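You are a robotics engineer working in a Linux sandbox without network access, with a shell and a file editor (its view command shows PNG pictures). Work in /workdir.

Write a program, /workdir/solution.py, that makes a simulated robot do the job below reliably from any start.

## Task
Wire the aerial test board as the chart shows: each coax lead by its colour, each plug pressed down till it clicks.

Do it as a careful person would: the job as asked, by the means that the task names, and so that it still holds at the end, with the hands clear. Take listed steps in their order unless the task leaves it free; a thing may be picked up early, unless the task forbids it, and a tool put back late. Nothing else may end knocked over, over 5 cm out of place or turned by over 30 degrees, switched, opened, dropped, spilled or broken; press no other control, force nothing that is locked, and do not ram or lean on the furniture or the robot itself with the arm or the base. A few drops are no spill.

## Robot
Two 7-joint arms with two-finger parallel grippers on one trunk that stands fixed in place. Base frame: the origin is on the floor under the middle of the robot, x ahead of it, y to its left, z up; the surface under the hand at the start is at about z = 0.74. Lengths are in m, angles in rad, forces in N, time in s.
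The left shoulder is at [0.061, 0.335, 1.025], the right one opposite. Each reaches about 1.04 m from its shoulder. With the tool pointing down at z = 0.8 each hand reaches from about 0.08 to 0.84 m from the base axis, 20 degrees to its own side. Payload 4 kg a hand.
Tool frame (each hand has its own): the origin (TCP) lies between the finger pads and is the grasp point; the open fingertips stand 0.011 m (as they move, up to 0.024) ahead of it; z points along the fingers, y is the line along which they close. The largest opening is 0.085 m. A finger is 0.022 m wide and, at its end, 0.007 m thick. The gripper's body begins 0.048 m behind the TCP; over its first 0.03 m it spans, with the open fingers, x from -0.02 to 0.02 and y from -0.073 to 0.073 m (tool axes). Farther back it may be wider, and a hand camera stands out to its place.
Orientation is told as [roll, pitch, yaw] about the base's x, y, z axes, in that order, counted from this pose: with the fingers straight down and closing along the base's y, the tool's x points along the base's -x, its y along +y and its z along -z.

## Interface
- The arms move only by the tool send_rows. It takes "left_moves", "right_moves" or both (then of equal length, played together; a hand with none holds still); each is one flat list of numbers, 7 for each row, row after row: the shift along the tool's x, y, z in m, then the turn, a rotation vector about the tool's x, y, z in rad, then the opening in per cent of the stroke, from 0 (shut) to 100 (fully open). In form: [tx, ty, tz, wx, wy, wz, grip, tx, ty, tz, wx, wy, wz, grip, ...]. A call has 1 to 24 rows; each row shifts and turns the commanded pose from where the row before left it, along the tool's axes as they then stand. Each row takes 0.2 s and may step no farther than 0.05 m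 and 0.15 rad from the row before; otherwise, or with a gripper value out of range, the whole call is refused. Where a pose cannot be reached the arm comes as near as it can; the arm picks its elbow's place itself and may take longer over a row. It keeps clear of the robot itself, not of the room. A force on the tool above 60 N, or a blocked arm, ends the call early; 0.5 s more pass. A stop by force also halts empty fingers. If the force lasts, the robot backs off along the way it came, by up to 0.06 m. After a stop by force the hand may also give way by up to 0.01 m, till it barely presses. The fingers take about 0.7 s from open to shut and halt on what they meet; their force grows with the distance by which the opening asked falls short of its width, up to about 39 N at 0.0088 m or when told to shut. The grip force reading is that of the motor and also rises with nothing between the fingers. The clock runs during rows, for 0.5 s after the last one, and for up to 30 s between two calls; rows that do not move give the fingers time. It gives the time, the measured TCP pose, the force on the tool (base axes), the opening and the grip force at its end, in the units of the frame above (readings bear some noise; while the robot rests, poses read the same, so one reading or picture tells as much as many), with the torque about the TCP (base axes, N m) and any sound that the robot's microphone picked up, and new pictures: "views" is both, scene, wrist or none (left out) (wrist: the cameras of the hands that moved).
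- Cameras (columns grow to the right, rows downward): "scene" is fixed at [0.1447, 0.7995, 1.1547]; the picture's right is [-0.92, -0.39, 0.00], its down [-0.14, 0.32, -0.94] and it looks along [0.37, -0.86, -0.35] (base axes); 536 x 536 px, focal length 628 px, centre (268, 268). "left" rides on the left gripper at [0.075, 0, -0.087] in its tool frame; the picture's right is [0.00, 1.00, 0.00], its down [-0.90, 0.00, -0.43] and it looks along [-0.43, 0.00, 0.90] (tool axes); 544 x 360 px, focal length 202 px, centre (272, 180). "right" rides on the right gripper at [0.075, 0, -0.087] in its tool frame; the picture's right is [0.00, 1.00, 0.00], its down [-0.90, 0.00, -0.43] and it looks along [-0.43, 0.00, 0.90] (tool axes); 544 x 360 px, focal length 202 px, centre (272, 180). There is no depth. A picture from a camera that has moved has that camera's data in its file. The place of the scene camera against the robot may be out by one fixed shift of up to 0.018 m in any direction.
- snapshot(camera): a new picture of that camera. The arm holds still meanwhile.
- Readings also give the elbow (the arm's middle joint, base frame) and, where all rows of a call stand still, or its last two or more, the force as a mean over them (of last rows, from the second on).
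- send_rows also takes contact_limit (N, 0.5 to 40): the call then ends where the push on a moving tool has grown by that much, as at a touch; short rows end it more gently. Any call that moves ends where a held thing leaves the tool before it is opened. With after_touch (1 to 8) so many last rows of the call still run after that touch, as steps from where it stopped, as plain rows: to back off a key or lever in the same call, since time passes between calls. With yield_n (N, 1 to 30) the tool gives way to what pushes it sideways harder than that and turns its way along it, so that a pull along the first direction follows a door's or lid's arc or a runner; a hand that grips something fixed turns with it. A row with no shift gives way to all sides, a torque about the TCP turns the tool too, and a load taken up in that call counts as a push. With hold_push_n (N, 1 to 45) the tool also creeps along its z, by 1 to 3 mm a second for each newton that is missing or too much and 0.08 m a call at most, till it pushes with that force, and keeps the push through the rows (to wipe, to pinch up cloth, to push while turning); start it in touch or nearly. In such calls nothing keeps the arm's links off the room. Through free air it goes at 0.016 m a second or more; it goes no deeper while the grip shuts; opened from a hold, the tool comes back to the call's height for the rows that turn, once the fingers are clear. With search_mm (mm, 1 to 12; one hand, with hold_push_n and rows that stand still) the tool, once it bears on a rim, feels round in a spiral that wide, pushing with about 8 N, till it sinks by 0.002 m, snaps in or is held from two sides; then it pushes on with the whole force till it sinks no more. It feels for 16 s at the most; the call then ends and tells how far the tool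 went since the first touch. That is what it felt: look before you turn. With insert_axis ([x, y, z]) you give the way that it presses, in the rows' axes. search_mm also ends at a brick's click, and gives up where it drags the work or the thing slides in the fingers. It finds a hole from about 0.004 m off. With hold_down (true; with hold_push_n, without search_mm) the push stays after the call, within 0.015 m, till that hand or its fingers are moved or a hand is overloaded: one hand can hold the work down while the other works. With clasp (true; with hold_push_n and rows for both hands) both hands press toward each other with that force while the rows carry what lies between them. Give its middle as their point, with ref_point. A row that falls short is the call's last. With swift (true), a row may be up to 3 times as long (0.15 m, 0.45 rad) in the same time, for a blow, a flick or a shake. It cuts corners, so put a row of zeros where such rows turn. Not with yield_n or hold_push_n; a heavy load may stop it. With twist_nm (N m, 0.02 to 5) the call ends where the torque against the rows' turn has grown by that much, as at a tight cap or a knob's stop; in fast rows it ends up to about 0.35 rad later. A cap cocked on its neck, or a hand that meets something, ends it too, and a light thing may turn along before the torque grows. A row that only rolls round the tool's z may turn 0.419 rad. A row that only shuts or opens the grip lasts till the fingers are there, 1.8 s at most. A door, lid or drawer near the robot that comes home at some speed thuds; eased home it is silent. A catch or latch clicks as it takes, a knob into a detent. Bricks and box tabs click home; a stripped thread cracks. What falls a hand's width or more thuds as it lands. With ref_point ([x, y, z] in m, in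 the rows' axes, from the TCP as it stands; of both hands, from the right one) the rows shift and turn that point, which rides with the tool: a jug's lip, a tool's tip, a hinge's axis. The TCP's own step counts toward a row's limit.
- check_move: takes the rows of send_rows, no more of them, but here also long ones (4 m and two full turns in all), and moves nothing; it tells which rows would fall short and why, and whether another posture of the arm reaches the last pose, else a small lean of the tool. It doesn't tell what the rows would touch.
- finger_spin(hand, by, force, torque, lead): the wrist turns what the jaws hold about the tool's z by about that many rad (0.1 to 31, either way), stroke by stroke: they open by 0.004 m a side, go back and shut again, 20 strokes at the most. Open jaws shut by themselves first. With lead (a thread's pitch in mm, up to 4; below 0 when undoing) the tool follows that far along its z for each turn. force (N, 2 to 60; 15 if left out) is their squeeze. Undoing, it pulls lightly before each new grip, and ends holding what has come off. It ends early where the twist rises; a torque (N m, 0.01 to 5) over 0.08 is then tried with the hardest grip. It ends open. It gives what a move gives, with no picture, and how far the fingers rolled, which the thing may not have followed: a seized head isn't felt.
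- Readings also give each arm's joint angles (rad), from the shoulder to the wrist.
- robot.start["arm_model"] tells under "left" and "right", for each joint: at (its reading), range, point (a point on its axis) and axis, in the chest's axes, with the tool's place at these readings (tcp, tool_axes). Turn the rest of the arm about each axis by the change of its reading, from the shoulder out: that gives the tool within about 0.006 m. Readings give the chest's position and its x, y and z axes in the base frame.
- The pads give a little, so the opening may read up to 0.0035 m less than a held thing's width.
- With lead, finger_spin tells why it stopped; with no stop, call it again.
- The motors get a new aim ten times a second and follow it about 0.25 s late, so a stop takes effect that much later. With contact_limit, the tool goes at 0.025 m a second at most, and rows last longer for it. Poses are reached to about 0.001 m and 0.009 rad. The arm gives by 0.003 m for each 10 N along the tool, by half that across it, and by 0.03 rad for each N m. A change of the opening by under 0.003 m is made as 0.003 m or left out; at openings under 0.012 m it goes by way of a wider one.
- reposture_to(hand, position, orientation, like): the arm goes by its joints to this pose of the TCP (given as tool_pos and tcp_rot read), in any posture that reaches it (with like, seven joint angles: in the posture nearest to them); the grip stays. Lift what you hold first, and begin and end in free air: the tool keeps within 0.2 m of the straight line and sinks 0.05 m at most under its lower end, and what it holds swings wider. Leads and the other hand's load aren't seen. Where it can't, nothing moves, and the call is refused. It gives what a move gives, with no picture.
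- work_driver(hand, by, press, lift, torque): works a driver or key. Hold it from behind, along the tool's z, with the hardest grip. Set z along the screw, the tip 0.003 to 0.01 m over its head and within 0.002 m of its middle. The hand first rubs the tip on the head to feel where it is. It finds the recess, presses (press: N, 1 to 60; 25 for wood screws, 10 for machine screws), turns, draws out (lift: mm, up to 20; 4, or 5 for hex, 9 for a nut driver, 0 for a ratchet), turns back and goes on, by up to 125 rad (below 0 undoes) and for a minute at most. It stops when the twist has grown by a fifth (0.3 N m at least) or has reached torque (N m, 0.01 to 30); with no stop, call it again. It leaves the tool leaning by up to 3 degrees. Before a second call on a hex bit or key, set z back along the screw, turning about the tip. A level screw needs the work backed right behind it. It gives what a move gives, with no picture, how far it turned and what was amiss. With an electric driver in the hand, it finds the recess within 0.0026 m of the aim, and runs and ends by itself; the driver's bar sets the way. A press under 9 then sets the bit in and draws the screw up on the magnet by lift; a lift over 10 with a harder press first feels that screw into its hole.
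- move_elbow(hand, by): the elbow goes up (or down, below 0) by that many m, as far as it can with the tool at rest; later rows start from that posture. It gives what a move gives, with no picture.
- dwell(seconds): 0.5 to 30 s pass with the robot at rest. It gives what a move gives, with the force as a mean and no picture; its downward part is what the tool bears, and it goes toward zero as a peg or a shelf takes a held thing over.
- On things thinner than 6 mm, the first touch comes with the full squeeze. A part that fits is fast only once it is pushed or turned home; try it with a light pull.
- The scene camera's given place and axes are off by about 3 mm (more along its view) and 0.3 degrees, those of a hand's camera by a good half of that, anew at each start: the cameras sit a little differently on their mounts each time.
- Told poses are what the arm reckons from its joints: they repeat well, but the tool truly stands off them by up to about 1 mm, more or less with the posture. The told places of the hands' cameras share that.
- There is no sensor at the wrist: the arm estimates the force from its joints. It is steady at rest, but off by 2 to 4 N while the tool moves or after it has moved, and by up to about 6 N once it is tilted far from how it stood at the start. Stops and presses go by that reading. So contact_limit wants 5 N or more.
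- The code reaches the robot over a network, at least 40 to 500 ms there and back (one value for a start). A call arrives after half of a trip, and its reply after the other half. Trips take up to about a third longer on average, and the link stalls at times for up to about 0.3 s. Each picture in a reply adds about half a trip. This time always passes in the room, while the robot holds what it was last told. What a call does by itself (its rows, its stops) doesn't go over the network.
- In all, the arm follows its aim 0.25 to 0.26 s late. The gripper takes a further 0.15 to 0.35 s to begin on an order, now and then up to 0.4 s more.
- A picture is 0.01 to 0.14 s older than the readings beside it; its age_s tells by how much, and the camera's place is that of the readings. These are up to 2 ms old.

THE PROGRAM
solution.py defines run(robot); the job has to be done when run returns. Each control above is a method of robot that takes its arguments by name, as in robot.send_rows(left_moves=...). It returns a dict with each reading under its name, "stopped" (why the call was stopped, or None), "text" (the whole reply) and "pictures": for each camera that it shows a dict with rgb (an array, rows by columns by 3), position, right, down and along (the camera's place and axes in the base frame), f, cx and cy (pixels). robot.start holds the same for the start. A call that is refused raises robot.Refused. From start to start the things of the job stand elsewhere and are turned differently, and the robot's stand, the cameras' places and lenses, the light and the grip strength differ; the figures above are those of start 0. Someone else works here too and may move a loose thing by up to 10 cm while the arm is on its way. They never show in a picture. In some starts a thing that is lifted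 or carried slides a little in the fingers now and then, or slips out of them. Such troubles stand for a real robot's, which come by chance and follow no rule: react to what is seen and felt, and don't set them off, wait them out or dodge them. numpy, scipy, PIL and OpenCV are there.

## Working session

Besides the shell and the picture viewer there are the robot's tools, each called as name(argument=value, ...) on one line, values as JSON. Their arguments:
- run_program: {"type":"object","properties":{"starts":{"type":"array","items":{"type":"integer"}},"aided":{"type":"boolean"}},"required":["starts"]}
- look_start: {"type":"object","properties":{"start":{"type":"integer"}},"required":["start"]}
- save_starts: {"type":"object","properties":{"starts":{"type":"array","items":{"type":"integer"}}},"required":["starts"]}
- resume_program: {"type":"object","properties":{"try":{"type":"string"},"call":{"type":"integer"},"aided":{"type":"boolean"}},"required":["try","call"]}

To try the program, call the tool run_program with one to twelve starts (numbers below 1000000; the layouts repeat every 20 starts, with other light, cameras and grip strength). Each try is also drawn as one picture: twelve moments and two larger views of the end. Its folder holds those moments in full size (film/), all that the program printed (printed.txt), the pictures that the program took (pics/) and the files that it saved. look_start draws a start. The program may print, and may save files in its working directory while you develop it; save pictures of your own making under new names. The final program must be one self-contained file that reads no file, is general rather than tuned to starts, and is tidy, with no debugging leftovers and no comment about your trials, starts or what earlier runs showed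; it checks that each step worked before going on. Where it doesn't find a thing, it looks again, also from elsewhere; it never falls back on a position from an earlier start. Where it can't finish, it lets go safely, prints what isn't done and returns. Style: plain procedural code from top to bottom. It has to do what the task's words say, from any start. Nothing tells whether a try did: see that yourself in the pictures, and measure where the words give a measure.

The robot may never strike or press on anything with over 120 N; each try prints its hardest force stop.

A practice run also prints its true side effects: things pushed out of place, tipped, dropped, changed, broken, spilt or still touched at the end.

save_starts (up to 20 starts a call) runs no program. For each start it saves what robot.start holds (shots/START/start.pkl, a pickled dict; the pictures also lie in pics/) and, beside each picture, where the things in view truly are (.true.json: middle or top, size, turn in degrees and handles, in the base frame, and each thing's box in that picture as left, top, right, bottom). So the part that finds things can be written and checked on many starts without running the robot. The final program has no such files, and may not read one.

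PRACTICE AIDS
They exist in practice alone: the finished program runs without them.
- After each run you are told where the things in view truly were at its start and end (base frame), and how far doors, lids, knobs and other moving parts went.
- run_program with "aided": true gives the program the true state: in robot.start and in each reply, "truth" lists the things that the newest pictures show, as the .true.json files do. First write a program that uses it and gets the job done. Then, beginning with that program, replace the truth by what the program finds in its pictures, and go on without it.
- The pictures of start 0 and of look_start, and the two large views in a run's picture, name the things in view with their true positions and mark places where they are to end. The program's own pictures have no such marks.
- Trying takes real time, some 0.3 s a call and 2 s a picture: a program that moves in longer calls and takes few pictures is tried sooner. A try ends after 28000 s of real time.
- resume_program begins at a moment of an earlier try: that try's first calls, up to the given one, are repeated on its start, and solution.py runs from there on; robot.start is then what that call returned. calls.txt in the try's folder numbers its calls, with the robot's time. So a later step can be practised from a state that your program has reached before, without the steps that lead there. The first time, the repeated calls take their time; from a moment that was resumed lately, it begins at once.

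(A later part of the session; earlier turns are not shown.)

```bash
cd /workdir && cat src/c_arm.py
```

```text
# ---------------------------------------------------------------- the arms and the room around them

def arm_model(start, hand):
    """An arm as three links that stand in line when all its joints read zero."""
    model = start["arm_model"][hand]
    points = np.vstack([model["point"], model["tcp"]]) + start["chest position"]
    axes = unit(np.vstack([model["axis"], model["tool_axes"]]))
    for joint in reversed(range(7)):
        undo = turned(axes[joint], -model["at"][joint])
        points[joint + 1:] = points[joint] + (points[joint + 1:] - points[joint]) @ undo.T
        axes[joint + 1:] = axes[joint + 1:] @ undo.T
    upper, fore, last = np.diff(points[1::2, 2])
    return SimpleNamespace(shoulder=np.r_[points[0, :2], points[1, 2]], upper=upper, fore=fore, last=last,
                           signs=np.rint(axes[:7, 1] + axes[:7, 2]), limits=np.array(model["range"]),
                           tool=Rotation.from_matrix(axes[7:].T).as_matrix())


def arm_places(arm, postures):
    """Elbows, wrists, tool positions and tool axes for an array of postures."""
    angles = postures * arm.signs
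    upper = Rotation.from_euler("ZYZ", angles[:, :3]).as_matrix()
    fore = upper @ turned(LEFT, angles[:, 3])
    axes = fore @ Rotation.from_euler("ZYZ", angles[:, 4:]).as_matrix() @ arm.tool
    elbows = arm.shoulder + arm.upper * upper[..., 2]
    wrists = elbows + arm.fore * fore[..., 2]
    return elbows, wrists, wrists + arm.last * axes[..., 2], axes


def ball_joint_angles(turns):
    """Both sets of angles about z, y and z that make up each of the rotation matrices."""
    angles = np.stack([np.arctan2(turns[:, 1, 2], turns[:, 0, 2]), np.arccos(np.clip(turns[:, 2, 2], -1, 1)),
                       np.arctan2(turns[:, 2, 1], -turns[:, 2, 0])], 1)
    return angles, angles * [1, -1, 1] + [np.pi, 0, np.pi]


def arm_postures(arm, pose):
    """Postures that give a pose, whatever the joint limits, with the elbow at steps round its circle."""
    span = pose[0] - arm.last * pose[1][:, 2] - arm.shoulder
    cos = (span @ span - arm.upper ** 2 - arm.fore ** 2) / (2 * arm.upper * arm.fore)
    bend = np.arccos(np.clip(cos, -1, 1))
    lead = np.arctan2(arm.fore * np.sin(bend), arm.upper + arm.fore * np.cos(bend))
    along = unit(span)
    outward = turned(along, np.linspace(-1.9, 1.9, 39)) @ unit(UP - along * along[2])
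    x, z = np.sin(lead) * along - np.cos(lead) * outward, np.cos(lead) * along + np.sin(lead) * outward
    upper = np.stack([x, np.cross(z, x), z], -1)
    wrist = (upper @ turned(LEFT, bend)).transpose(0, 2, 1) @ pose[1] @ arm.tool.T
    return wrap(arm.signs * np.vstack([np.c_[first, np.full(len(first), bend), last]
                                       for first in ball_joint_angles(upper) for last in ball_joint_angles(wrist)]))


def finger_balls(gap):
    """The pads at an opening, as balls in the tool frame."""
    return np.array([(end * x, side * (gap / 2 + radius), z, radius) for end in (1, -1) for side in (1, -1)
                     for x, z, radius in ((0.0075, 0.0203, 0.0035), (0.006, 0.011, 0.005), (0.004, -0.002, 0.0075))])


def carried(balls, positions, axes):
    """Balls of the tool frame in the base frame, for one pose or an array of them."""
    centres = positions[..., None, :] + balls[:, :3] @ np.swapaxes(axes, -1, -2)
    return np.concatenate([centres, np.broadcast_to(balls[:, 3:], centres[..., :1].shape)], -1)


def link_balls(arm, postures):
    elbows, wrists = arm_places(arm, postures)[:2]
    centres = np.concatenate([np.linspace(elbows, arm.shoulder, 5, axis=1)[:, :2], np.linspace(elbows, wrists, 5, axis=1)[:, 1:4]], 1)
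    return np.concatenate([centres, np.full(centres[..., :1].shape, 0.06)], -1)


def arm_balls(arm, postures):
    """The whole arm with its open hand, for an array of postures."""
    hand = np.vstack([HAND_BALLS, finger_balls(STROKE), [(0, side * 0.055, -0.03, 0.02) for side in (1, -1)]])
    return np.concatenate([link_balls(arm, postures), carried(hand, *arm_places(arm, postures)[2:])], 1)


def ball_gaps(balls, others):
    """For each ball, the distance to the nearest of the others."""
    gaps = (cdist(balls[..., :3].reshape(-1, 3), others[:, :3]) - others[:, 3]).min(1, initial=1.0)
    return gaps.reshape(balls.shape[:-1]) - balls[..., 3]


def clearance(job, hand, balls):
    """For each set of balls, the least distance from anything solid; the other arm is at its rest."""
    u, v, z = np.moveaxis(from_base(job.board, balls[..., :3]), -1, 0)
    gaps = [z, BACK_WALL - u, v - RIGHT_WALL, np.maximum(LEFT_EDGE - v, z - 0.3)]
    for u0, u1, v0, v1, top in BOXES.values():
        gaps.append(np.sqrt((u - u.clip(u0, u1)) ** 2 + (v - v.clip(v0, v1)) ** 2 + (z - top).clip(0) ** 2))
    x, y, _ = np.moveaxis(from_base(job.chart, balls[..., :3]), -1, 0)
    gaps.append(np.max([z * np.sin(CHART_LEAN) - x * np.cos(CHART_LEAN), np.abs(y) - CHART_HALF_WIDTH,
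                        z - CHART_LENGTH * np.cos(CHART_LEAN)], 0))
    standing = [(*(socket_top(job, name) + height * UP), PLUG_RADIUS) for name in job.seated for height in (0.006, 0.02, 0.034)]
    others = np.vstack([TRUNK_BALLS, job.idle["left" if hand == "right" else "right"]] + standing)
    return np.minimum(np.min(gaps, 0) - balls[..., 3], ball_gaps(balls, others)).min(-1)


def arch(first, last, height, spread):
    """Balls along the arch that a cord stands in between two points, wider where its place is less sure."""
    angle = np.linspace(0, np.pi, 15)[:, None]
    return np.c_[first + (last - first) * (1 - np.cos(angle)) / 2 + height * np.sin(angle) * UP, 0.003 + spread * np.sin(angle)]


def wired_ends(job):
    """For each lead with both plugs in, the two points at which the cord leaves them."""
    return [[socket_top(job, name) + 0.04 * UP for name in ends] for ends in job.wiring.values() if job.seated.issuperset(ends)]


def cord_clearance(job, balls, loose=False):
    """For each set of balls, the least distance from the cords of wired leads and, if asked, of half-wired ones."""
    arches = [np.zeros((0, 4))] + [arch(*ends, 0.105, 0.017) for ends in wired_ends(job)]
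    for colour, ends in job.wiring.items():
        if loose and len(job.seated.intersection(ends)) == 1 and colour in job.hints:
            anchor = socket_top(job, *job.seated.intersection(ends))
            arches.append(arch(anchor + 0.04 * UP, job.hints[colour][0] + 0.03 * UP, 0.11, 0.03))
    return ball_gaps(balls, np.vstack(arches)).min(-1)


def crossing_cost(job, track):
    """What it costs to take a plug along a track that passes through the arch of a wired lead."""
    chords = np.vstack([np.linspace(*ends, 15)[:, :2] for ends in wired_ends(job)] + [(9, 9)])
    return 6 * ramp(cdist(track[:, :2], chords).min(), 0.035, 0.01)


def free_postures(job, hand, stance):
    """The postures for a stance that keep off the joint limits and the room, and what each costs."""
    arm = job.arms[hand]
    postures = arm_postures(arm, pose_of(stance))
    slack = np.minimum(postures - arm.limits[:, 0], arm.limits[:, 1] - postures).min(1)
    postures, slack = postures[slack > 0.1], slack[slack > 0.1]
    if len(postures) == 0:
        return postures, slack
    gaps = clearance(job, hand, link_balls(arm, postures))
    costs = ramp(slack, 0.45, 0.1) ** 2 + ramp(gaps, 0.12, 0.03) ** 2 + ramp(np.abs(postures[:, [1, 5]]), 0.35, 0).sum(1) ** 2
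    return postures[gaps > 0.03], costs[gaps > 0.03]


def route_postures(job, hand, stances, unbroken):
    """The cheapest run of postures through the stances, with no leap in it; or None.

    If unbroken, the arm is at the first stance already; else it has yet to travel there."""
    layers, parents = [joints(job, hand)[None]], []
    totals = np.zeros(1)
    for stance in stances:
        postures, costs = free_postures(job, hand, stance)
        if len(postures) == 0:
            return None
        leaps = cdist(postures, layers[-1], "chebyshev")
        if parents or unbroken:
            sums = totals + cdist(postures, layers[-1], "sqeuclidean") * 4 + np.where(leaps > 0.6, np.inf, 0)
        else:
            sums = totals + 2 * leaps ** 2
        totals = sums.min(1) + 0.3 * costs
        if np.isinf(totals.min()):
            return None
        layers.append(postures)
        parents.append(sums.argmin(1))
    index, run = totals.argmin(), []
    for postures, parent in zip(layers[::-1], parents[::-1]):
        run.append(postures[index])
        index = parent[index]
    return np.array(run[::-1])


# ---------------------------------------------------------------- moving

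def joints(job, hand):
    return np.array(job.reply[hand + "_joint angles"])


def measured_pose(job, hand):
    return np.array(job.reply[hand + "_tool_pos"]), tool_axes(*job.reply[hand + "_tcp_rot"])


def listen(job, reply):
    """Count the clicks of plugs that go home and the pops of plugs that come out."""
    sounds = " ".join(line for line in reply["text"].splitlines() if line.startswith("heard"))
    job.clicks += sounds.count("snap")
    job.pops += sounds.count("pop")


def take_note(job, hand, reply, aim):
    """Keep a call's reply and the pose that the hand is now commanded to."""
    job.reply = reply
    job.aims[hand] = measured_pose(job, hand) if reply["stopped"] else aim
    listen(job, reply)


def move(job, hand, stance, gap, still=0, step=0.025, **options):
    """Go a short, straight way with the fingers asked to this gap, then stand for some rows."""
    (position, axes), aim = job.aims[hand], pose_of(stance)
    shift, spin = aim[0] - position, turn_between(axes, aim[1])
    count = 1 + int(max(np.linalg.norm(shift) / step, np.linalg.norm(spin) / 0.12))
    rows = []
    for _ in range(count):
        rows.append([*(axes.T @ shift / count), *(spin / count), 100 * gap / STROKE])
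        axes = axes @ Rotation.from_rotvec(spin / count).as_matrix()
    rows += [[0] * 6 + [100 * gap / STROKE]] * still
    for first in range(0, len(rows), 24):
        moves = {hand + "_moves": np.ravel(rows[first:first + 24]).tolist()}
        take_note(job, hand, job.robot.send_rows(**moves, **options), aim)
        if job.reply["stopped"]:
            return False
    return True


def set_fingers(job, hand, gap, rows=3):
    moves = {hand + "_moves": [0, 0, 0, 0, 0, 0, 100 * gap / STROKE] * rows}
    take_note(job, hand, job.robot.send_rows(**moves), job.aims[hand])
    return job.reply[hand + "_finger_gap"]


def swing(job, hand, pose, posture):
    """Go to a pose by the joints.  Returns whether the robot found a way there."""
    try:
        reply = job.robot.reposture_to(hand=hand, position=pose[0].tolist(), orientation=tool_angles(pose[1]).tolist(),
                                       like=posture.tolist())
    except job.robot.Refused:
        return False
    take_note(job, hand, reply, pose)
    if reply["stopped"]:
        raise RuntimeError(f"the {hand} arm was stopped: {reply['stopped']}")
    return True


def joint_line(start, end, step):
    return np.linspace(start, end, 2 + int(np.abs(end - start).max() / step))


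def way_flaws(job, hand, way):
    """How much nearer than it should an empty hand comes to solid things, and to cords, on a way by the joints."""
    arm = job.arms[hand]
    line = np.vstack([joint_line(first, last, 0.05) for first, last in zip(way, way[1:])])
    balls, (elbows, _, positions, _) = arm_balls(arm, line), arm_places(arm, line)
    own = np.linalg.norm(np.linspace(arm.shoulder, elbows, 5) - positions, axis=2).min(0) - 0.15
    own = np.minimum(own, CEILING - positions[:, 2])
    from_ends = cdist(positions, positions[[0, -1]])
    return [max(0, (np.minimum(0.035, (gaps[[0, -1]] - 0.005 + 0.1 * from_ends).min(1)) - gaps).max())
            for gaps in (np.minimum(clearance(job, hand, balls), own), cord_clearance(job, balls, True))]


def travel(job, hand, stance, posture):
    """Take an empty hand to a stance, round whatever is in the way."""
    arm, start = job.arms[hand], joints(job, hand)
    dice = np.random.default_rng(0)
    ways = [np.array([start, posture])]
    for spread in np.linspace(0.1, 0.9, 500):
        way = np.linspace(start, posture, dice.integers(3, 5))
        way[1:-1] += dice.normal(0, spread, 7) + dice.normal(0, spread / 2, way[1:-1].shape)
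        way[1:-1] = way[1:-1].clip(arm.limits[:, 0] + 0.15, arm.limits[:, 1] - 0.15)
        ways.append(way)
    best, least = None, np.inf
    for way in sorted(ways, key=lambda way: np.abs(np.diff(way, axis=0)).max(1).sum() + 0.3 * len(way)):
        solid, cords = way_flaws(job, hand, way)
        if solid < 0.01 and 3 * solid + cords < least:
            best, least = way, 3 * solid + cords
        if least == 0:
            break
    if best is None:
        raise RuntimeError(f"the {hand} arm has no free way")
    stops = np.vstack([joint_line(first, last, 1.1)[1:] for first, last in zip(best, best[1:])])
    poses = list(zip(*arm_places(arm, stops)[2:]))[:-1] + [pose_of(stance)]
    if not all(swing(job, hand, pose, stop) for pose, stop in zip(poses, stops)):
        raise RuntimeError(f"the {hand} arm refused a move")


def go_to(job, hand, stance):
    postures, costs = free_postures(job, hand, stance)
    if len(postures) == 0:
        raise RuntimeError(f"the {hand} arm does not reach")
    leaps = np.abs(postures - joints(job, hand))
    travel(job, hand, stance, postures[(leaps.max(1) + 0.2 * leaps.sum(1) + 1.5 * costs).argmin()])


def follow(job, hand, corners):
    """Carry the hand from the first corner, where it is, along the others, in as few swings as keep near them.

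    Where there is no swing, the hand goes on in rows."""
    arm, stances = job.arms[hand], route(corners)
    postures = route_postures(job, hand, stances, True)
    marks = np.array([(0, 0, 0.02, 0), (0.08, 0, -0.1, 0), (0, 0.07, -0.07, 0)])
    track = np.array([carried(marks, *pose_of(stance)).ravel() for stance in route(corners, 0.006)])

    def keeps_near(posture):
        places = arm_places(arm, joint_line(joints(job, hand), posture, 0.05))[2:]
        strays = cdist(carried(marks, *places).reshape(len(places[0]), -1), track).min(1)
        return strays.max() < 0.035 and np.abs(posture - joints(job, hand)).max() < 1.2

    index = 0
    while index < len(stances) - 1:
        index += 1
        while index < len(stances) - 1 and postures is not None and keeps_near(postures[index + 1]):
            index += 1
        if postures is None or not swing(job, hand, pose_of(stances[index]), postures[index]):
            if not move(job, hand, stances[index], 0):
                raise RuntimeError(f"the {hand} arm cannot follow the way")


def rest(job, hand):
    """Bring a hand up to its own side, out of the other's way."""
    if np.linalg.norm(measured_pose(job, hand)[0] - REST[hand][:3]) > 0.01:
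        go_to(job, hand, REST[hand])
    job.idle[hand] = arm_balls(job.arms[hand], joints(job, hand)[None])[0]


def take_turn(job, hand):
    rest(job, "left" if hand == "right" else "right")


def snapshot(job, hand):
    reply = job.robot.snapshot(camera=hand)
    listen(job, reply)
    return remounted(develop(reply["pictures"][hand]), job.mounts[hand])


def look(job, hand, eye, pitch=0.0, yaw=0.0):
    """A view from this place of the camera, or from above it where the hand has no room there."""
    take_turn(job, hand)
    for rise in (0, 0.03, 0.06, 0.1, 0.15):
        axes = tool_axes(0, pitch, yaw)
        stance = np.r_[eye + rise * UP - axes @ CAMERA, pitch, yaw]
        balls = carried(np.vstack([HAND_BALLS, finger_balls(STROKE)]), stance[:3], axes)
        if clearance(job, hand, balls) > 0.03 and cord_clearance(job, balls, True) > 0.01:
            break
    else:
        raise RuntimeError(f"the {hand} hand has no room to look")
    go_to(job, hand, stance)
    return snapshot(job, hand)
```

```bash
cd /workdir && sed -n 1,330p src/d_job.py
```

```text
# ---------------------------------------------------------------- finding the board, the chart and the plugs

def side_of(point):
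    return "left" if point[1] > 0 else "right"


def find_board(job):
    """Find the board, then measure it and the cameras' mounts on its sockets."""
    views = [(hand, develop(job.robot.start["pictures"][hand])) for hand in HANDS]
    board, score = match_board([view for _, view in views])
    for eye in ((0.4, 0.05, 1.15), (0.4, -0.15, 1.15), (0.4, 0.25, 1.15)):
        if score < 0.55:
            hand = side_of(eye)
            views.append((hand, look(job, hand, np.array(eye))))
            board, score = match_board([views[-1][1]])
    if score < 0.55:
        raise RuntimeError("the board was not found")
    job.board, job.chart = board, np.r_[to_base(board, (0.2, 0, 0))[:2], board[2]]
    for hand in HANDS:
        for turn in (0, 1, -1, 0.5, -0.5):
            yaw = board[2] + 0.85 * turn
            views.append((hand, look(job, hand, to_base(board, (0.05, 0, 0.26)) - 0.03 * heading(yaw), 0, yaw)))
            if turn not in (0, 1):
                job.board, mounts, counts = fit_board(board, views)
                if counts[hand] >= 18:
                    break
        if counts[hand] < 8:
            raise RuntimeError("the sockets were not found")
    job.mounts = mounts
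    job.views = [remounted(view, mounts[hand]) for hand, view in views]


def read_chart(job):
    """Find where the chart stands and which sockets each lead joins."""
    middle = to_base(job.board, (0.25, 0, 0))
    for u, v, height in ((0.02, 0, 0.29), (0, -0.08, 0.33), (0, 0.08, 0.33), (0.05, 0, 0.26), (-0.06, 0, 0.3)):
        view = look(job, "right", to_base(job.board, (u, v, height)), -0.88, job.board[2])
        chart, score = match_chart([view], (*middle[:2], job.board[2]), (0.12, 0.25, 0.4))
        wiring = read_wiring(view, chart) if score > 0.5 else None
        if wiring:
            job.chart = chart
            job.wiring = wiring
            return
    raise RuntimeError("the chart could not be read")


def plug_spots(job, views, colour):
    """Places on the table where the views show something as thick as a plug in this colour, the newest first."""
    spots = []
    for view in views[::-1]:
        points = table_clutter(job, view, colour)
        points = points[(points[:, 2] > 0.011) & (points[:, 2] < 0.03)]
        if len(points) > 12:
            spots.append(np.r_[np.median(points[:, :2], 0), TABLE])
    return spots


def survey(job, colour, tries):
    """Look for a lead's loose plugs, first where they are thought to be.  Returns them and what lies on the table there."""
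    bench = [to_base(job.board, (u, v, 0)) for u, v in ((0, 0.35), (0, -0.33), (-0.08, 0), (0.1, 0), (0.15, 0.4), (0.15, -0.35),
                                                       (-0.15, 0.3), (-0.15, -0.3))]
    spots, visited = job.hints.get(colour, []) + plug_spots(job, job.views, colour)[:2] + bench, []
    while spots and len(visited) < tries:
        spot = spots.pop(0)
        if any(np.linalg.norm(spot - other) < 0.04 for other in visited):
            continue
        visited.append(spot)
        u, v, _ = from_base(job.board, spot)
        middle = to_base(job.board, (max(u - 0.035, -0.13), np.clip(v, RIGHT_WALL + 0.19, LEFT_EDGE - 0.1), 0.26))
        try:
            views = [look(job, side_of(middle), middle + aside * LEFT) for aside in (0.07, -0.07)]
        except RuntimeError:
            continue
        job.views = job.views[-9:] + views
        plugs = find_plugs(job, views, colour)
        near = [plug for plug in plugs if np.linalg.norm((plug.middle - spot)[:2]) < 0.1]
        if near:
            return near, {other: table_clutter(job, views[1], other) for other in HUES}
        spots = [np.r_[plug.middle[:2], TABLE] for plug in plugs] + plug_spots(job, views, colour)[:1] + spots
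    return [], {}


# ---------------------------------------------------------------- planning

def holding(lean, tip, dip, yaw):
    """The stance that puts a held plug's tip at a point, dipped by an angle and pointing against the yaw."""
    axis = plug_axis(yaw + np.pi, dip)
    corner = tip - GRIP_BACK * axis + GRIP_DEPTH * plug_axis(yaw + np.pi, dip + np.pi / 2)
    return np.r_[corner - tool_axes(0, lean - dip, yaw) @ FINGER_CORNER, lean - dip, yaw]


def grasp_yaws(plug):
    """The yaws at which the fingers can close on a plug."""
    yaws = [bearing(-plug.axis)]
    if -plug.axis[2] > np.sin(STEEP):
        yaws += [yaw for yaw in YAWS if abs(plug.axis @ heading(yaw + np.pi / 2)) < 0.3]
    return yaws


def grasp_stance(plug, lean, yaw, away=0.0):
    """The stance that grips a plug, or the one so far back on the way to it."""
    dip = np.arctan2(-plug.axis[2], -plug.axis @ heading(yaw))
    tip = plug.middle + PLUG_MIDDLE * plug_axis(yaw + np.pi, dip) + away * plug_axis(yaw + np.pi, (dip - np.pi) / 2)
    return holding(lean, tip, dip, yaw)


def over_socket(job, name, lean, yaw, height):
    return holding(lean, socket_top(job, name) + height * UP, np.pi / 2, yaw)


def stance_cost(job, hand, stance, gap):
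    """How tight a stance is for the hand and the arm; infinite where it cannot be taken."""
    body, fingers = carried(HAND_BALLS, *pose_of(stance)), carried(finger_balls(gap), *pose_of(stance))
    room = clearance(job, hand, body)
    if room < 0.003 or clearance(job, hand, fingers) < 0.0003:
        return np.inf
    costs = free_postures(job, hand, stance)[1]
    pressed = max(0, -cord_clearance(job, np.vstack([body, fingers])))
    return 2 * ramp(room, 0.025, 0.003) + 80 * pressed + costs.min(initial=np.inf) + ramp(len(costs), 16, 0)


def finger_room(plug, yaw, colour, clutter):
    """How far the table is free of leads beside the place where a plug is gripped."""
    room, grip = 1.0, plug.middle - (GRIP_BACK - PLUG_MIDDLE) * plug.axis
    for other, points in clutter.items():
        along, beside = np.abs((points - grip) @ heading(yaw)), np.abs((points - grip) @ heading(yaw + np.pi / 2))
        room = beside[(along < 0.011) & (beside > (0.013 if other == colour else 0.008))].min(initial=room)
    return room if grip[2] < TABLE + 0.03 else 1.0


def seat_costs(job, hand, lean, name):
    """What it costs to come to a socket with each of the yaws."""
    seats = [over_socket(job, name, lean, yaw, -PIN_LENGTH - 0.002) for yaw in YAWS]
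    return np.array([stance_cost(job, hand, seat, 0.03) + stance_cost(job, hand, drawn_back(seat, 0.06), 0.03) / 2 for seat in seats])


def drawn_back(stance, distance):
    return shifted(stance, -distance * pose_of(stance)[1][:, 2])


def cord_costs(bearings):
    """What it costs, by yaw and bearing, that the cord has to leave the socket past the hand."""
    return 3 * ramp(-np.cos(np.subtract.outer(YAWS, bearings)), 0, 1)


def round_anchor(anchor, start, end, sense, radius):
    """A way from one point to another round a socket, within a radius of it, and the angle that it sweeps."""
    sweep = sense * ((sense * (bearing(end - anchor) - bearing(start - anchor))) % (2 * np.pi))
    shares = np.linspace(0, 1, 3 + int(abs(sweep) / 0.8))[:-1]
    radii = np.interp(shares, (0, 1), [np.linalg.norm((point - anchor)[:2]) for point in (start, end)]).clip(0, radius)
    return np.array([anchor + reach * heading(bearing(start - anchor) + share * sweep) for share, reach in zip(shares, radii)]), sweep


def resting_plug(foot, way, side, radius):
    """How a second plug comes to rest when set down this way from a socket, with the cord bent to a side of the hand."""
    return SimpleNamespace(middle=np.r_[(foot + radius * heading(way - 0.25 * side))[:2], resting_height(0.45)],
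                           axis=plug_axis(way + 0.6 * side, 0.45))


def landing_costs(job, colour, first, second, clutter):
    """What it costs to set the second plug down and to fetch it, by the side of the cord's bend and the bearing from the first socket."""
    foot, target = np.r_[socket_top(job, first)[:2], TABLE], socket_top(job, second)
    others = np.vstack([points[:, :2] for other, points in clutter.items() if other != colour] + [(9, 9)])
    later = SimpleNamespace(**{**vars(job), "seated": job.seated | {first}})
    seats = {(hand, lean): seat_costs(later, hand, lean, second) + cord_costs(bearing(foot - target)) for hand in HANDS for lean in LEANS}
    costs = np.full((2, len(BEARINGS)), np.inf)
    for index, way in enumerate(BEARINGS):
        place = foot + np.outer(np.linspace(RESTING_RADII[1], LANDING_RADIUS, 12), heading(way))
        u, v, _ = from_base(job.board, place).T
        edge = min((u - FRONT_EDGE).min(), (LEFT_EDGE - v).min())
        plate = np.maximum(BOXES["plate"][0] - u, np.abs(v) - BOXES["plate"][3]).min()
        if edge < 0.035 or plate < -0.01 or clearance(job, "left", np.c_[place + 0.05 * UP, np.zeros(len(place))][3:]) < 0.049:
            continue
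        tracks = [np.linspace(foot, place[0], 12)[3:]] + [round_anchor(foot, place[0], target, sense, 1)[0] for sense in (1, -1)]
        crossings = [crossing_cost(job, np.linspace(track[:-1], track[1:], 8).reshape(-1, 3)) for track in tracks]
        cost = (2 * ramp(edge, 0.09, 0.035) + 4 * ramp(plate, 0.05, -0.01) + 2 * ramp(cdist(place[:, :2], others).min(), 0.05, 0)
                + crossings[0] / 3 + min(crossings[1:]))
        for row, side in zip(costs, (-1, 1)):
            plugs = [resting_plug(foot, way, side, radius) for radius in RESTING_RADII]
            yaw = grasp_yaws(plugs[0])[0]
            fetches = [[stance_cost(later, hand, grasp_stance(plug, lean, yaw), 0.03) + (seat + 0.5 * np.abs(wrap(YAWS - yaw))).min()
                        for (hand, lean), seat in seats.items()] for plug in plugs]
            row[index] = cost + np.min(fetches, 1).clip(0, 20).mean()
    return costs


def carry_corners(job, plan):
    """The way of a held plug from just over where it lay to just over its goal."""
    grasp, goal = grasp_stance(plan.plug, plan.lean, plan.side), plan.goal
    lifted, arrived = shifted(grasp, 0.04 * UP), shifted(goal, 0.05 * UP)
    if plan.landing is not None:
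        raised = np.r_[plan.plug.middle[:2], TABLE + HANG_HEIGHT + 0.07, plan.tilt, plan.side]
        hanging = plan.landing - HANG_AHEAD * heading(goal[4]) - HANG_ASIDE * heading(goal[4] + plan.bend) + HANG_HEIGHT * UP
        hanging = np.r_[hanging, plan.tilt, goal[4]]
        low = np.r_[plan.landing + 0.11 * heading(bearing(goal[:3] - plan.landing)) + 0.15 * UP, goal[3] / 2, goal[4]]
        return [lifted, raised, shifted(hanging, 0.07 * UP), shifted(hanging, -0.03 * UP), low, arrived]
    before = shifted(drawn_back(goal, 0.05), 0.025 * UP)
    points = round_anchor(socket_top(job, plan.anchor), plan.start, before[:3], plan.sense, 0.12 if plan.tilt else 0.09)[0]
    yaws = np.linspace(plan.side, goal[4], len(points) + 1)
    return [lifted, *(np.r_[point[:2], TABLE + 0.16, plan.tilt, yaw] for point, yaw in zip(points, yaws)), before, shifted(goal, 0.03 * UP)]


def socket_goals(job, colour, clutter, chance):
    """The ways to end a carry on a socket's rim: each a hand, its lean and its stance, with a cost.

    For a first plug there is also a cost for each of the bearings at which the second may be set down."""
    goals = []
    for socket, other in (job.wiring[colour], job.wiring[colour][::-1]):
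        if socket in job.seated:
            continue
        if other in job.seated:
            cords, landings = cord_costs(bearing(socket_top(job, other) - socket_top(job, socket))), [None] * len(YAWS)
        else:
            cords, landings = 0, cord_costs(BEARINGS)[:, None] + landing_costs(job, colour, socket, other, clutter) + [chance() for _ in BEARINGS]
        goals += [dict(cost=cost, hand=hand, lean=lean, goal=over_socket(job, socket, lean, yaw, 0), socket=socket, anchor=other,
                       landing=None, landings=row)
                  for hand in HANDS for lean in LEANS
                  for yaw, cost, row in zip(YAWS, seat_costs(job, hand, lean, socket) + cords, landings) if np.isfinite(cost)]
    return goals


def table_goals(job, colour, clutter):
    """The ways to end a carry on the table, at places where a plug is easy to take."""
    others = np.vstack([points[:, :2] for other, points in clutter.items() if other != colour] + [(9, 9)])
    side = np.sign(sum(SOCKETS[name][1] for name in job.wiring[colour]) + 0.1)
    goals = []
    for u in (-0.09, -0.04, 0.01):
        for v in (0.29, 0.37, 0.45, -0.29, -0.37, -0.45):
            tip = to_base(job.board, (u, v, PLUG_RADIUS))
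            cost = (stance_cost(job, side_of(tip), holding(LEANS[0], tip, 0, 0), 0.03) + (v * side < 0)
                    + 2 * ramp(cdist([tip[:2] + (0.03, 0)], others).min(), 0.07, 0.02))
            goals += [dict(cost=cost + abs(lean - SLIGHT_LEANS[1]), hand=hand, lean=lean, goal=holding(lean, tip, 0, 0), socket=None, anchor=None,
                           landing=np.r_[(tip + 0.17 * AHEAD)[:2], TABLE], landings=None)
                      for hand in HANDS for lean in np.r_[LEANS, SLIGHT_LEANS] if np.isfinite(cost)]
    return goals


def cord_bend(job, colour, plug, yaw, clutter):
    """The way, counted from the hand's yaw, in which the hairpin bend of the cord will lead from the upright plug."""
    if plug.socket:
        return job.bends[plug.socket] - yaw
    beside = (clutter[colour] - plug.middle) @ heading(yaw + np.pi / 2)
    return np.copysign(np.pi / 2, np.sign(beside[(np.abs(beside) > 0.012) & (np.abs(beside) < 0.12)]).sum())


def grasp_options(job, colour, plugs, clutter, hand, lean):
    """The ways for a hand to take one of the plugs: each a plug, the hand's yaw and its opening, with a cost."""
    options = []
    for plug in plugs:
        for yaw in grasp_yaws(plug):
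            room = finger_room(plug, yaw, colour, clutter)
            gap = np.clip(2 * (room - 0.009), 0.023, 0.032)
            cost = (stance_cost(job, hand, grasp_stance(plug, lean, yaw), gap)
                    + stance_cost(job, hand, grasp_stance(plug, lean, yaw, HOVER), gap) / 2 + 4 * ramp(room, 0.024, 0.014) + 5 * (1 - plug.score)
                    + 2 * abs(plug.axis[2]) + 5 * abs(plug.axis @ heading(yaw + np.pi / 2)))
            if np.isfinite(cost):
                options.append(dict(cost=cost, plug=plug, side=yaw, gap=gap, bend=cord_bend(job, colour, plug, yaw, clutter)))
    return options


def first_plan(job, plan):
    """Finish the plan for a first plug.  The second only stays where it is set down if the cord bends that way."""
    plan.goal = np.r_[plan.goal[:4], plan.side + wrap(plan.goal[4] - plan.side)]
    if plan.landings is not None:
        costs = plan.landings[int(np.sin(plan.bend) > 0)] + 6 * ramp(np.abs(wrap(BEARINGS - plan.goal[4] - plan.bend)), 0.5, 2)
        plan.landing = np.r_[socket_top(job, plan.socket)[:2], TABLE] + LANDING_RADIUS * heading(BEARINGS[costs.argmin()])
        plan.cost += costs.min()


def second_plan(job, plan):
    """Finish the plan for a second plug.  The hand turns so that the cord never has to pass behind it."""
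    anchor, target = socket_top(job, plan.anchor), socket_top(job, plan.socket)
    before = drawn_back(plan.goal, 0.05)[:3]
    sweep = round_anchor(anchor, plan.start, before, plan.sense, 1)[1] + wrap(bearing(target - anchor) - bearing(before - anchor))
    swivel = wrap(bearing(anchor - target) - plan.goal[4]) - wrap(bearing(anchor - plan.start) - plan.side)
    plan.goal = np.r_[plan.goal[:4], plan.side + sweep - swivel]
    stances = route(carry_corners(job, plan)[:-1])
    pressed = -cord_clearance(job, np.array([carried(HAND_BALLS, *pose_of(stance)) for stance in stances[::2]]))
    plan.cost += 0.15 * abs(sweep + swivel) + crossing_cost(job, stances) + 60 * pressed.clip(0).mean()


def choose_plan(job, colour, plugs, goals, clutter, chance):
    """The cheapest pair of a grasp and a goal that an arm can carry through in one sweep, or None."""
    grasps = {key: grasp_options(job, colour, plugs, clutter, *key) for key in {(goal["hand"], goal["lean"]) for goal in goals}}
    plans = []
    for goal in goals:
        anchored = goal["anchor"] in job.seated
        for grasp, sense in product(grasps[goal["hand"], goal["lean"]], (1, -1) if anchored else (0,)):
            plan = SimpleNamespace(**{**grasp, **goal, "cost": grasp["cost"] + goal["cost"]}, start=grasp["plug"].middle, sense=sense, tilt=0)
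            (second_plan if anchored else first_plan)(job, plan)
            plan.cost += 0.5 * abs(plan.goal[4] - plan.side) + chance()
            plans.append(plan)
    plans = sorted((plan for plan in plans if np.isfinite(plan.cost)), key=lambda plan: plan.cost)
    for plan, tilt in product(plans[:100], (0, -0.4)):
        plan.tilt = tilt
        corners = [grasp_stance(plan.plug, plan.lean, plan.side, away) for away in (HOVER, 0)] + carry_corners(job, plan)
        body = np.array([carried(HAND_BALLS, *pose_of(stance)) for stance in route(corners[2:])])
        if clearance(job, plan.hand, body).min() < 0.015:
            continue
        postures = route_postures(job, plan.hand, route(corners + [shifted(plan.goal, -0.01 * UP)], 0.04), False)
        if postures is not None:
            plan.posture = postures[0]
            return plan
    return None


# ---------------------------------------------------------------- handling

def holds_plug(job, hand):
    return abs(job.reply[hand + "_finger_gap"] - 2 * PLUG_RADIUS) < 0.0015


def aimed_stance(job, hand):
    return np.r_[job.aims[hand][0], tool_angles(job.aims[hand][1])[1:]]


def let_go(job, hand, gap):
    """Open a little, draw back along the fingers and upward, then open wide."""
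    set_fingers(job, hand, gap, 5)
    back = drawn_back(aimed_stance(job, hand), 0.045)
    move(job, hand, back, gap, step=0.015)
    move(job, hand, shifted(drawn_back(back, 0.04), 0.06 * UP), gap)
    set_fingers(job, hand, STROKE)


def sight_plug(job, colour, plan):
    """Measure the chosen plug again from close by, from both sides of it."""
    hover, views = grasp_stance(plan.plug, plan.lean, plan.side, HOVER), []
    for aside in (0.04, -0.04):
        stance = shifted(hover, aside * heading(plan.side + np.pi / 2))
```

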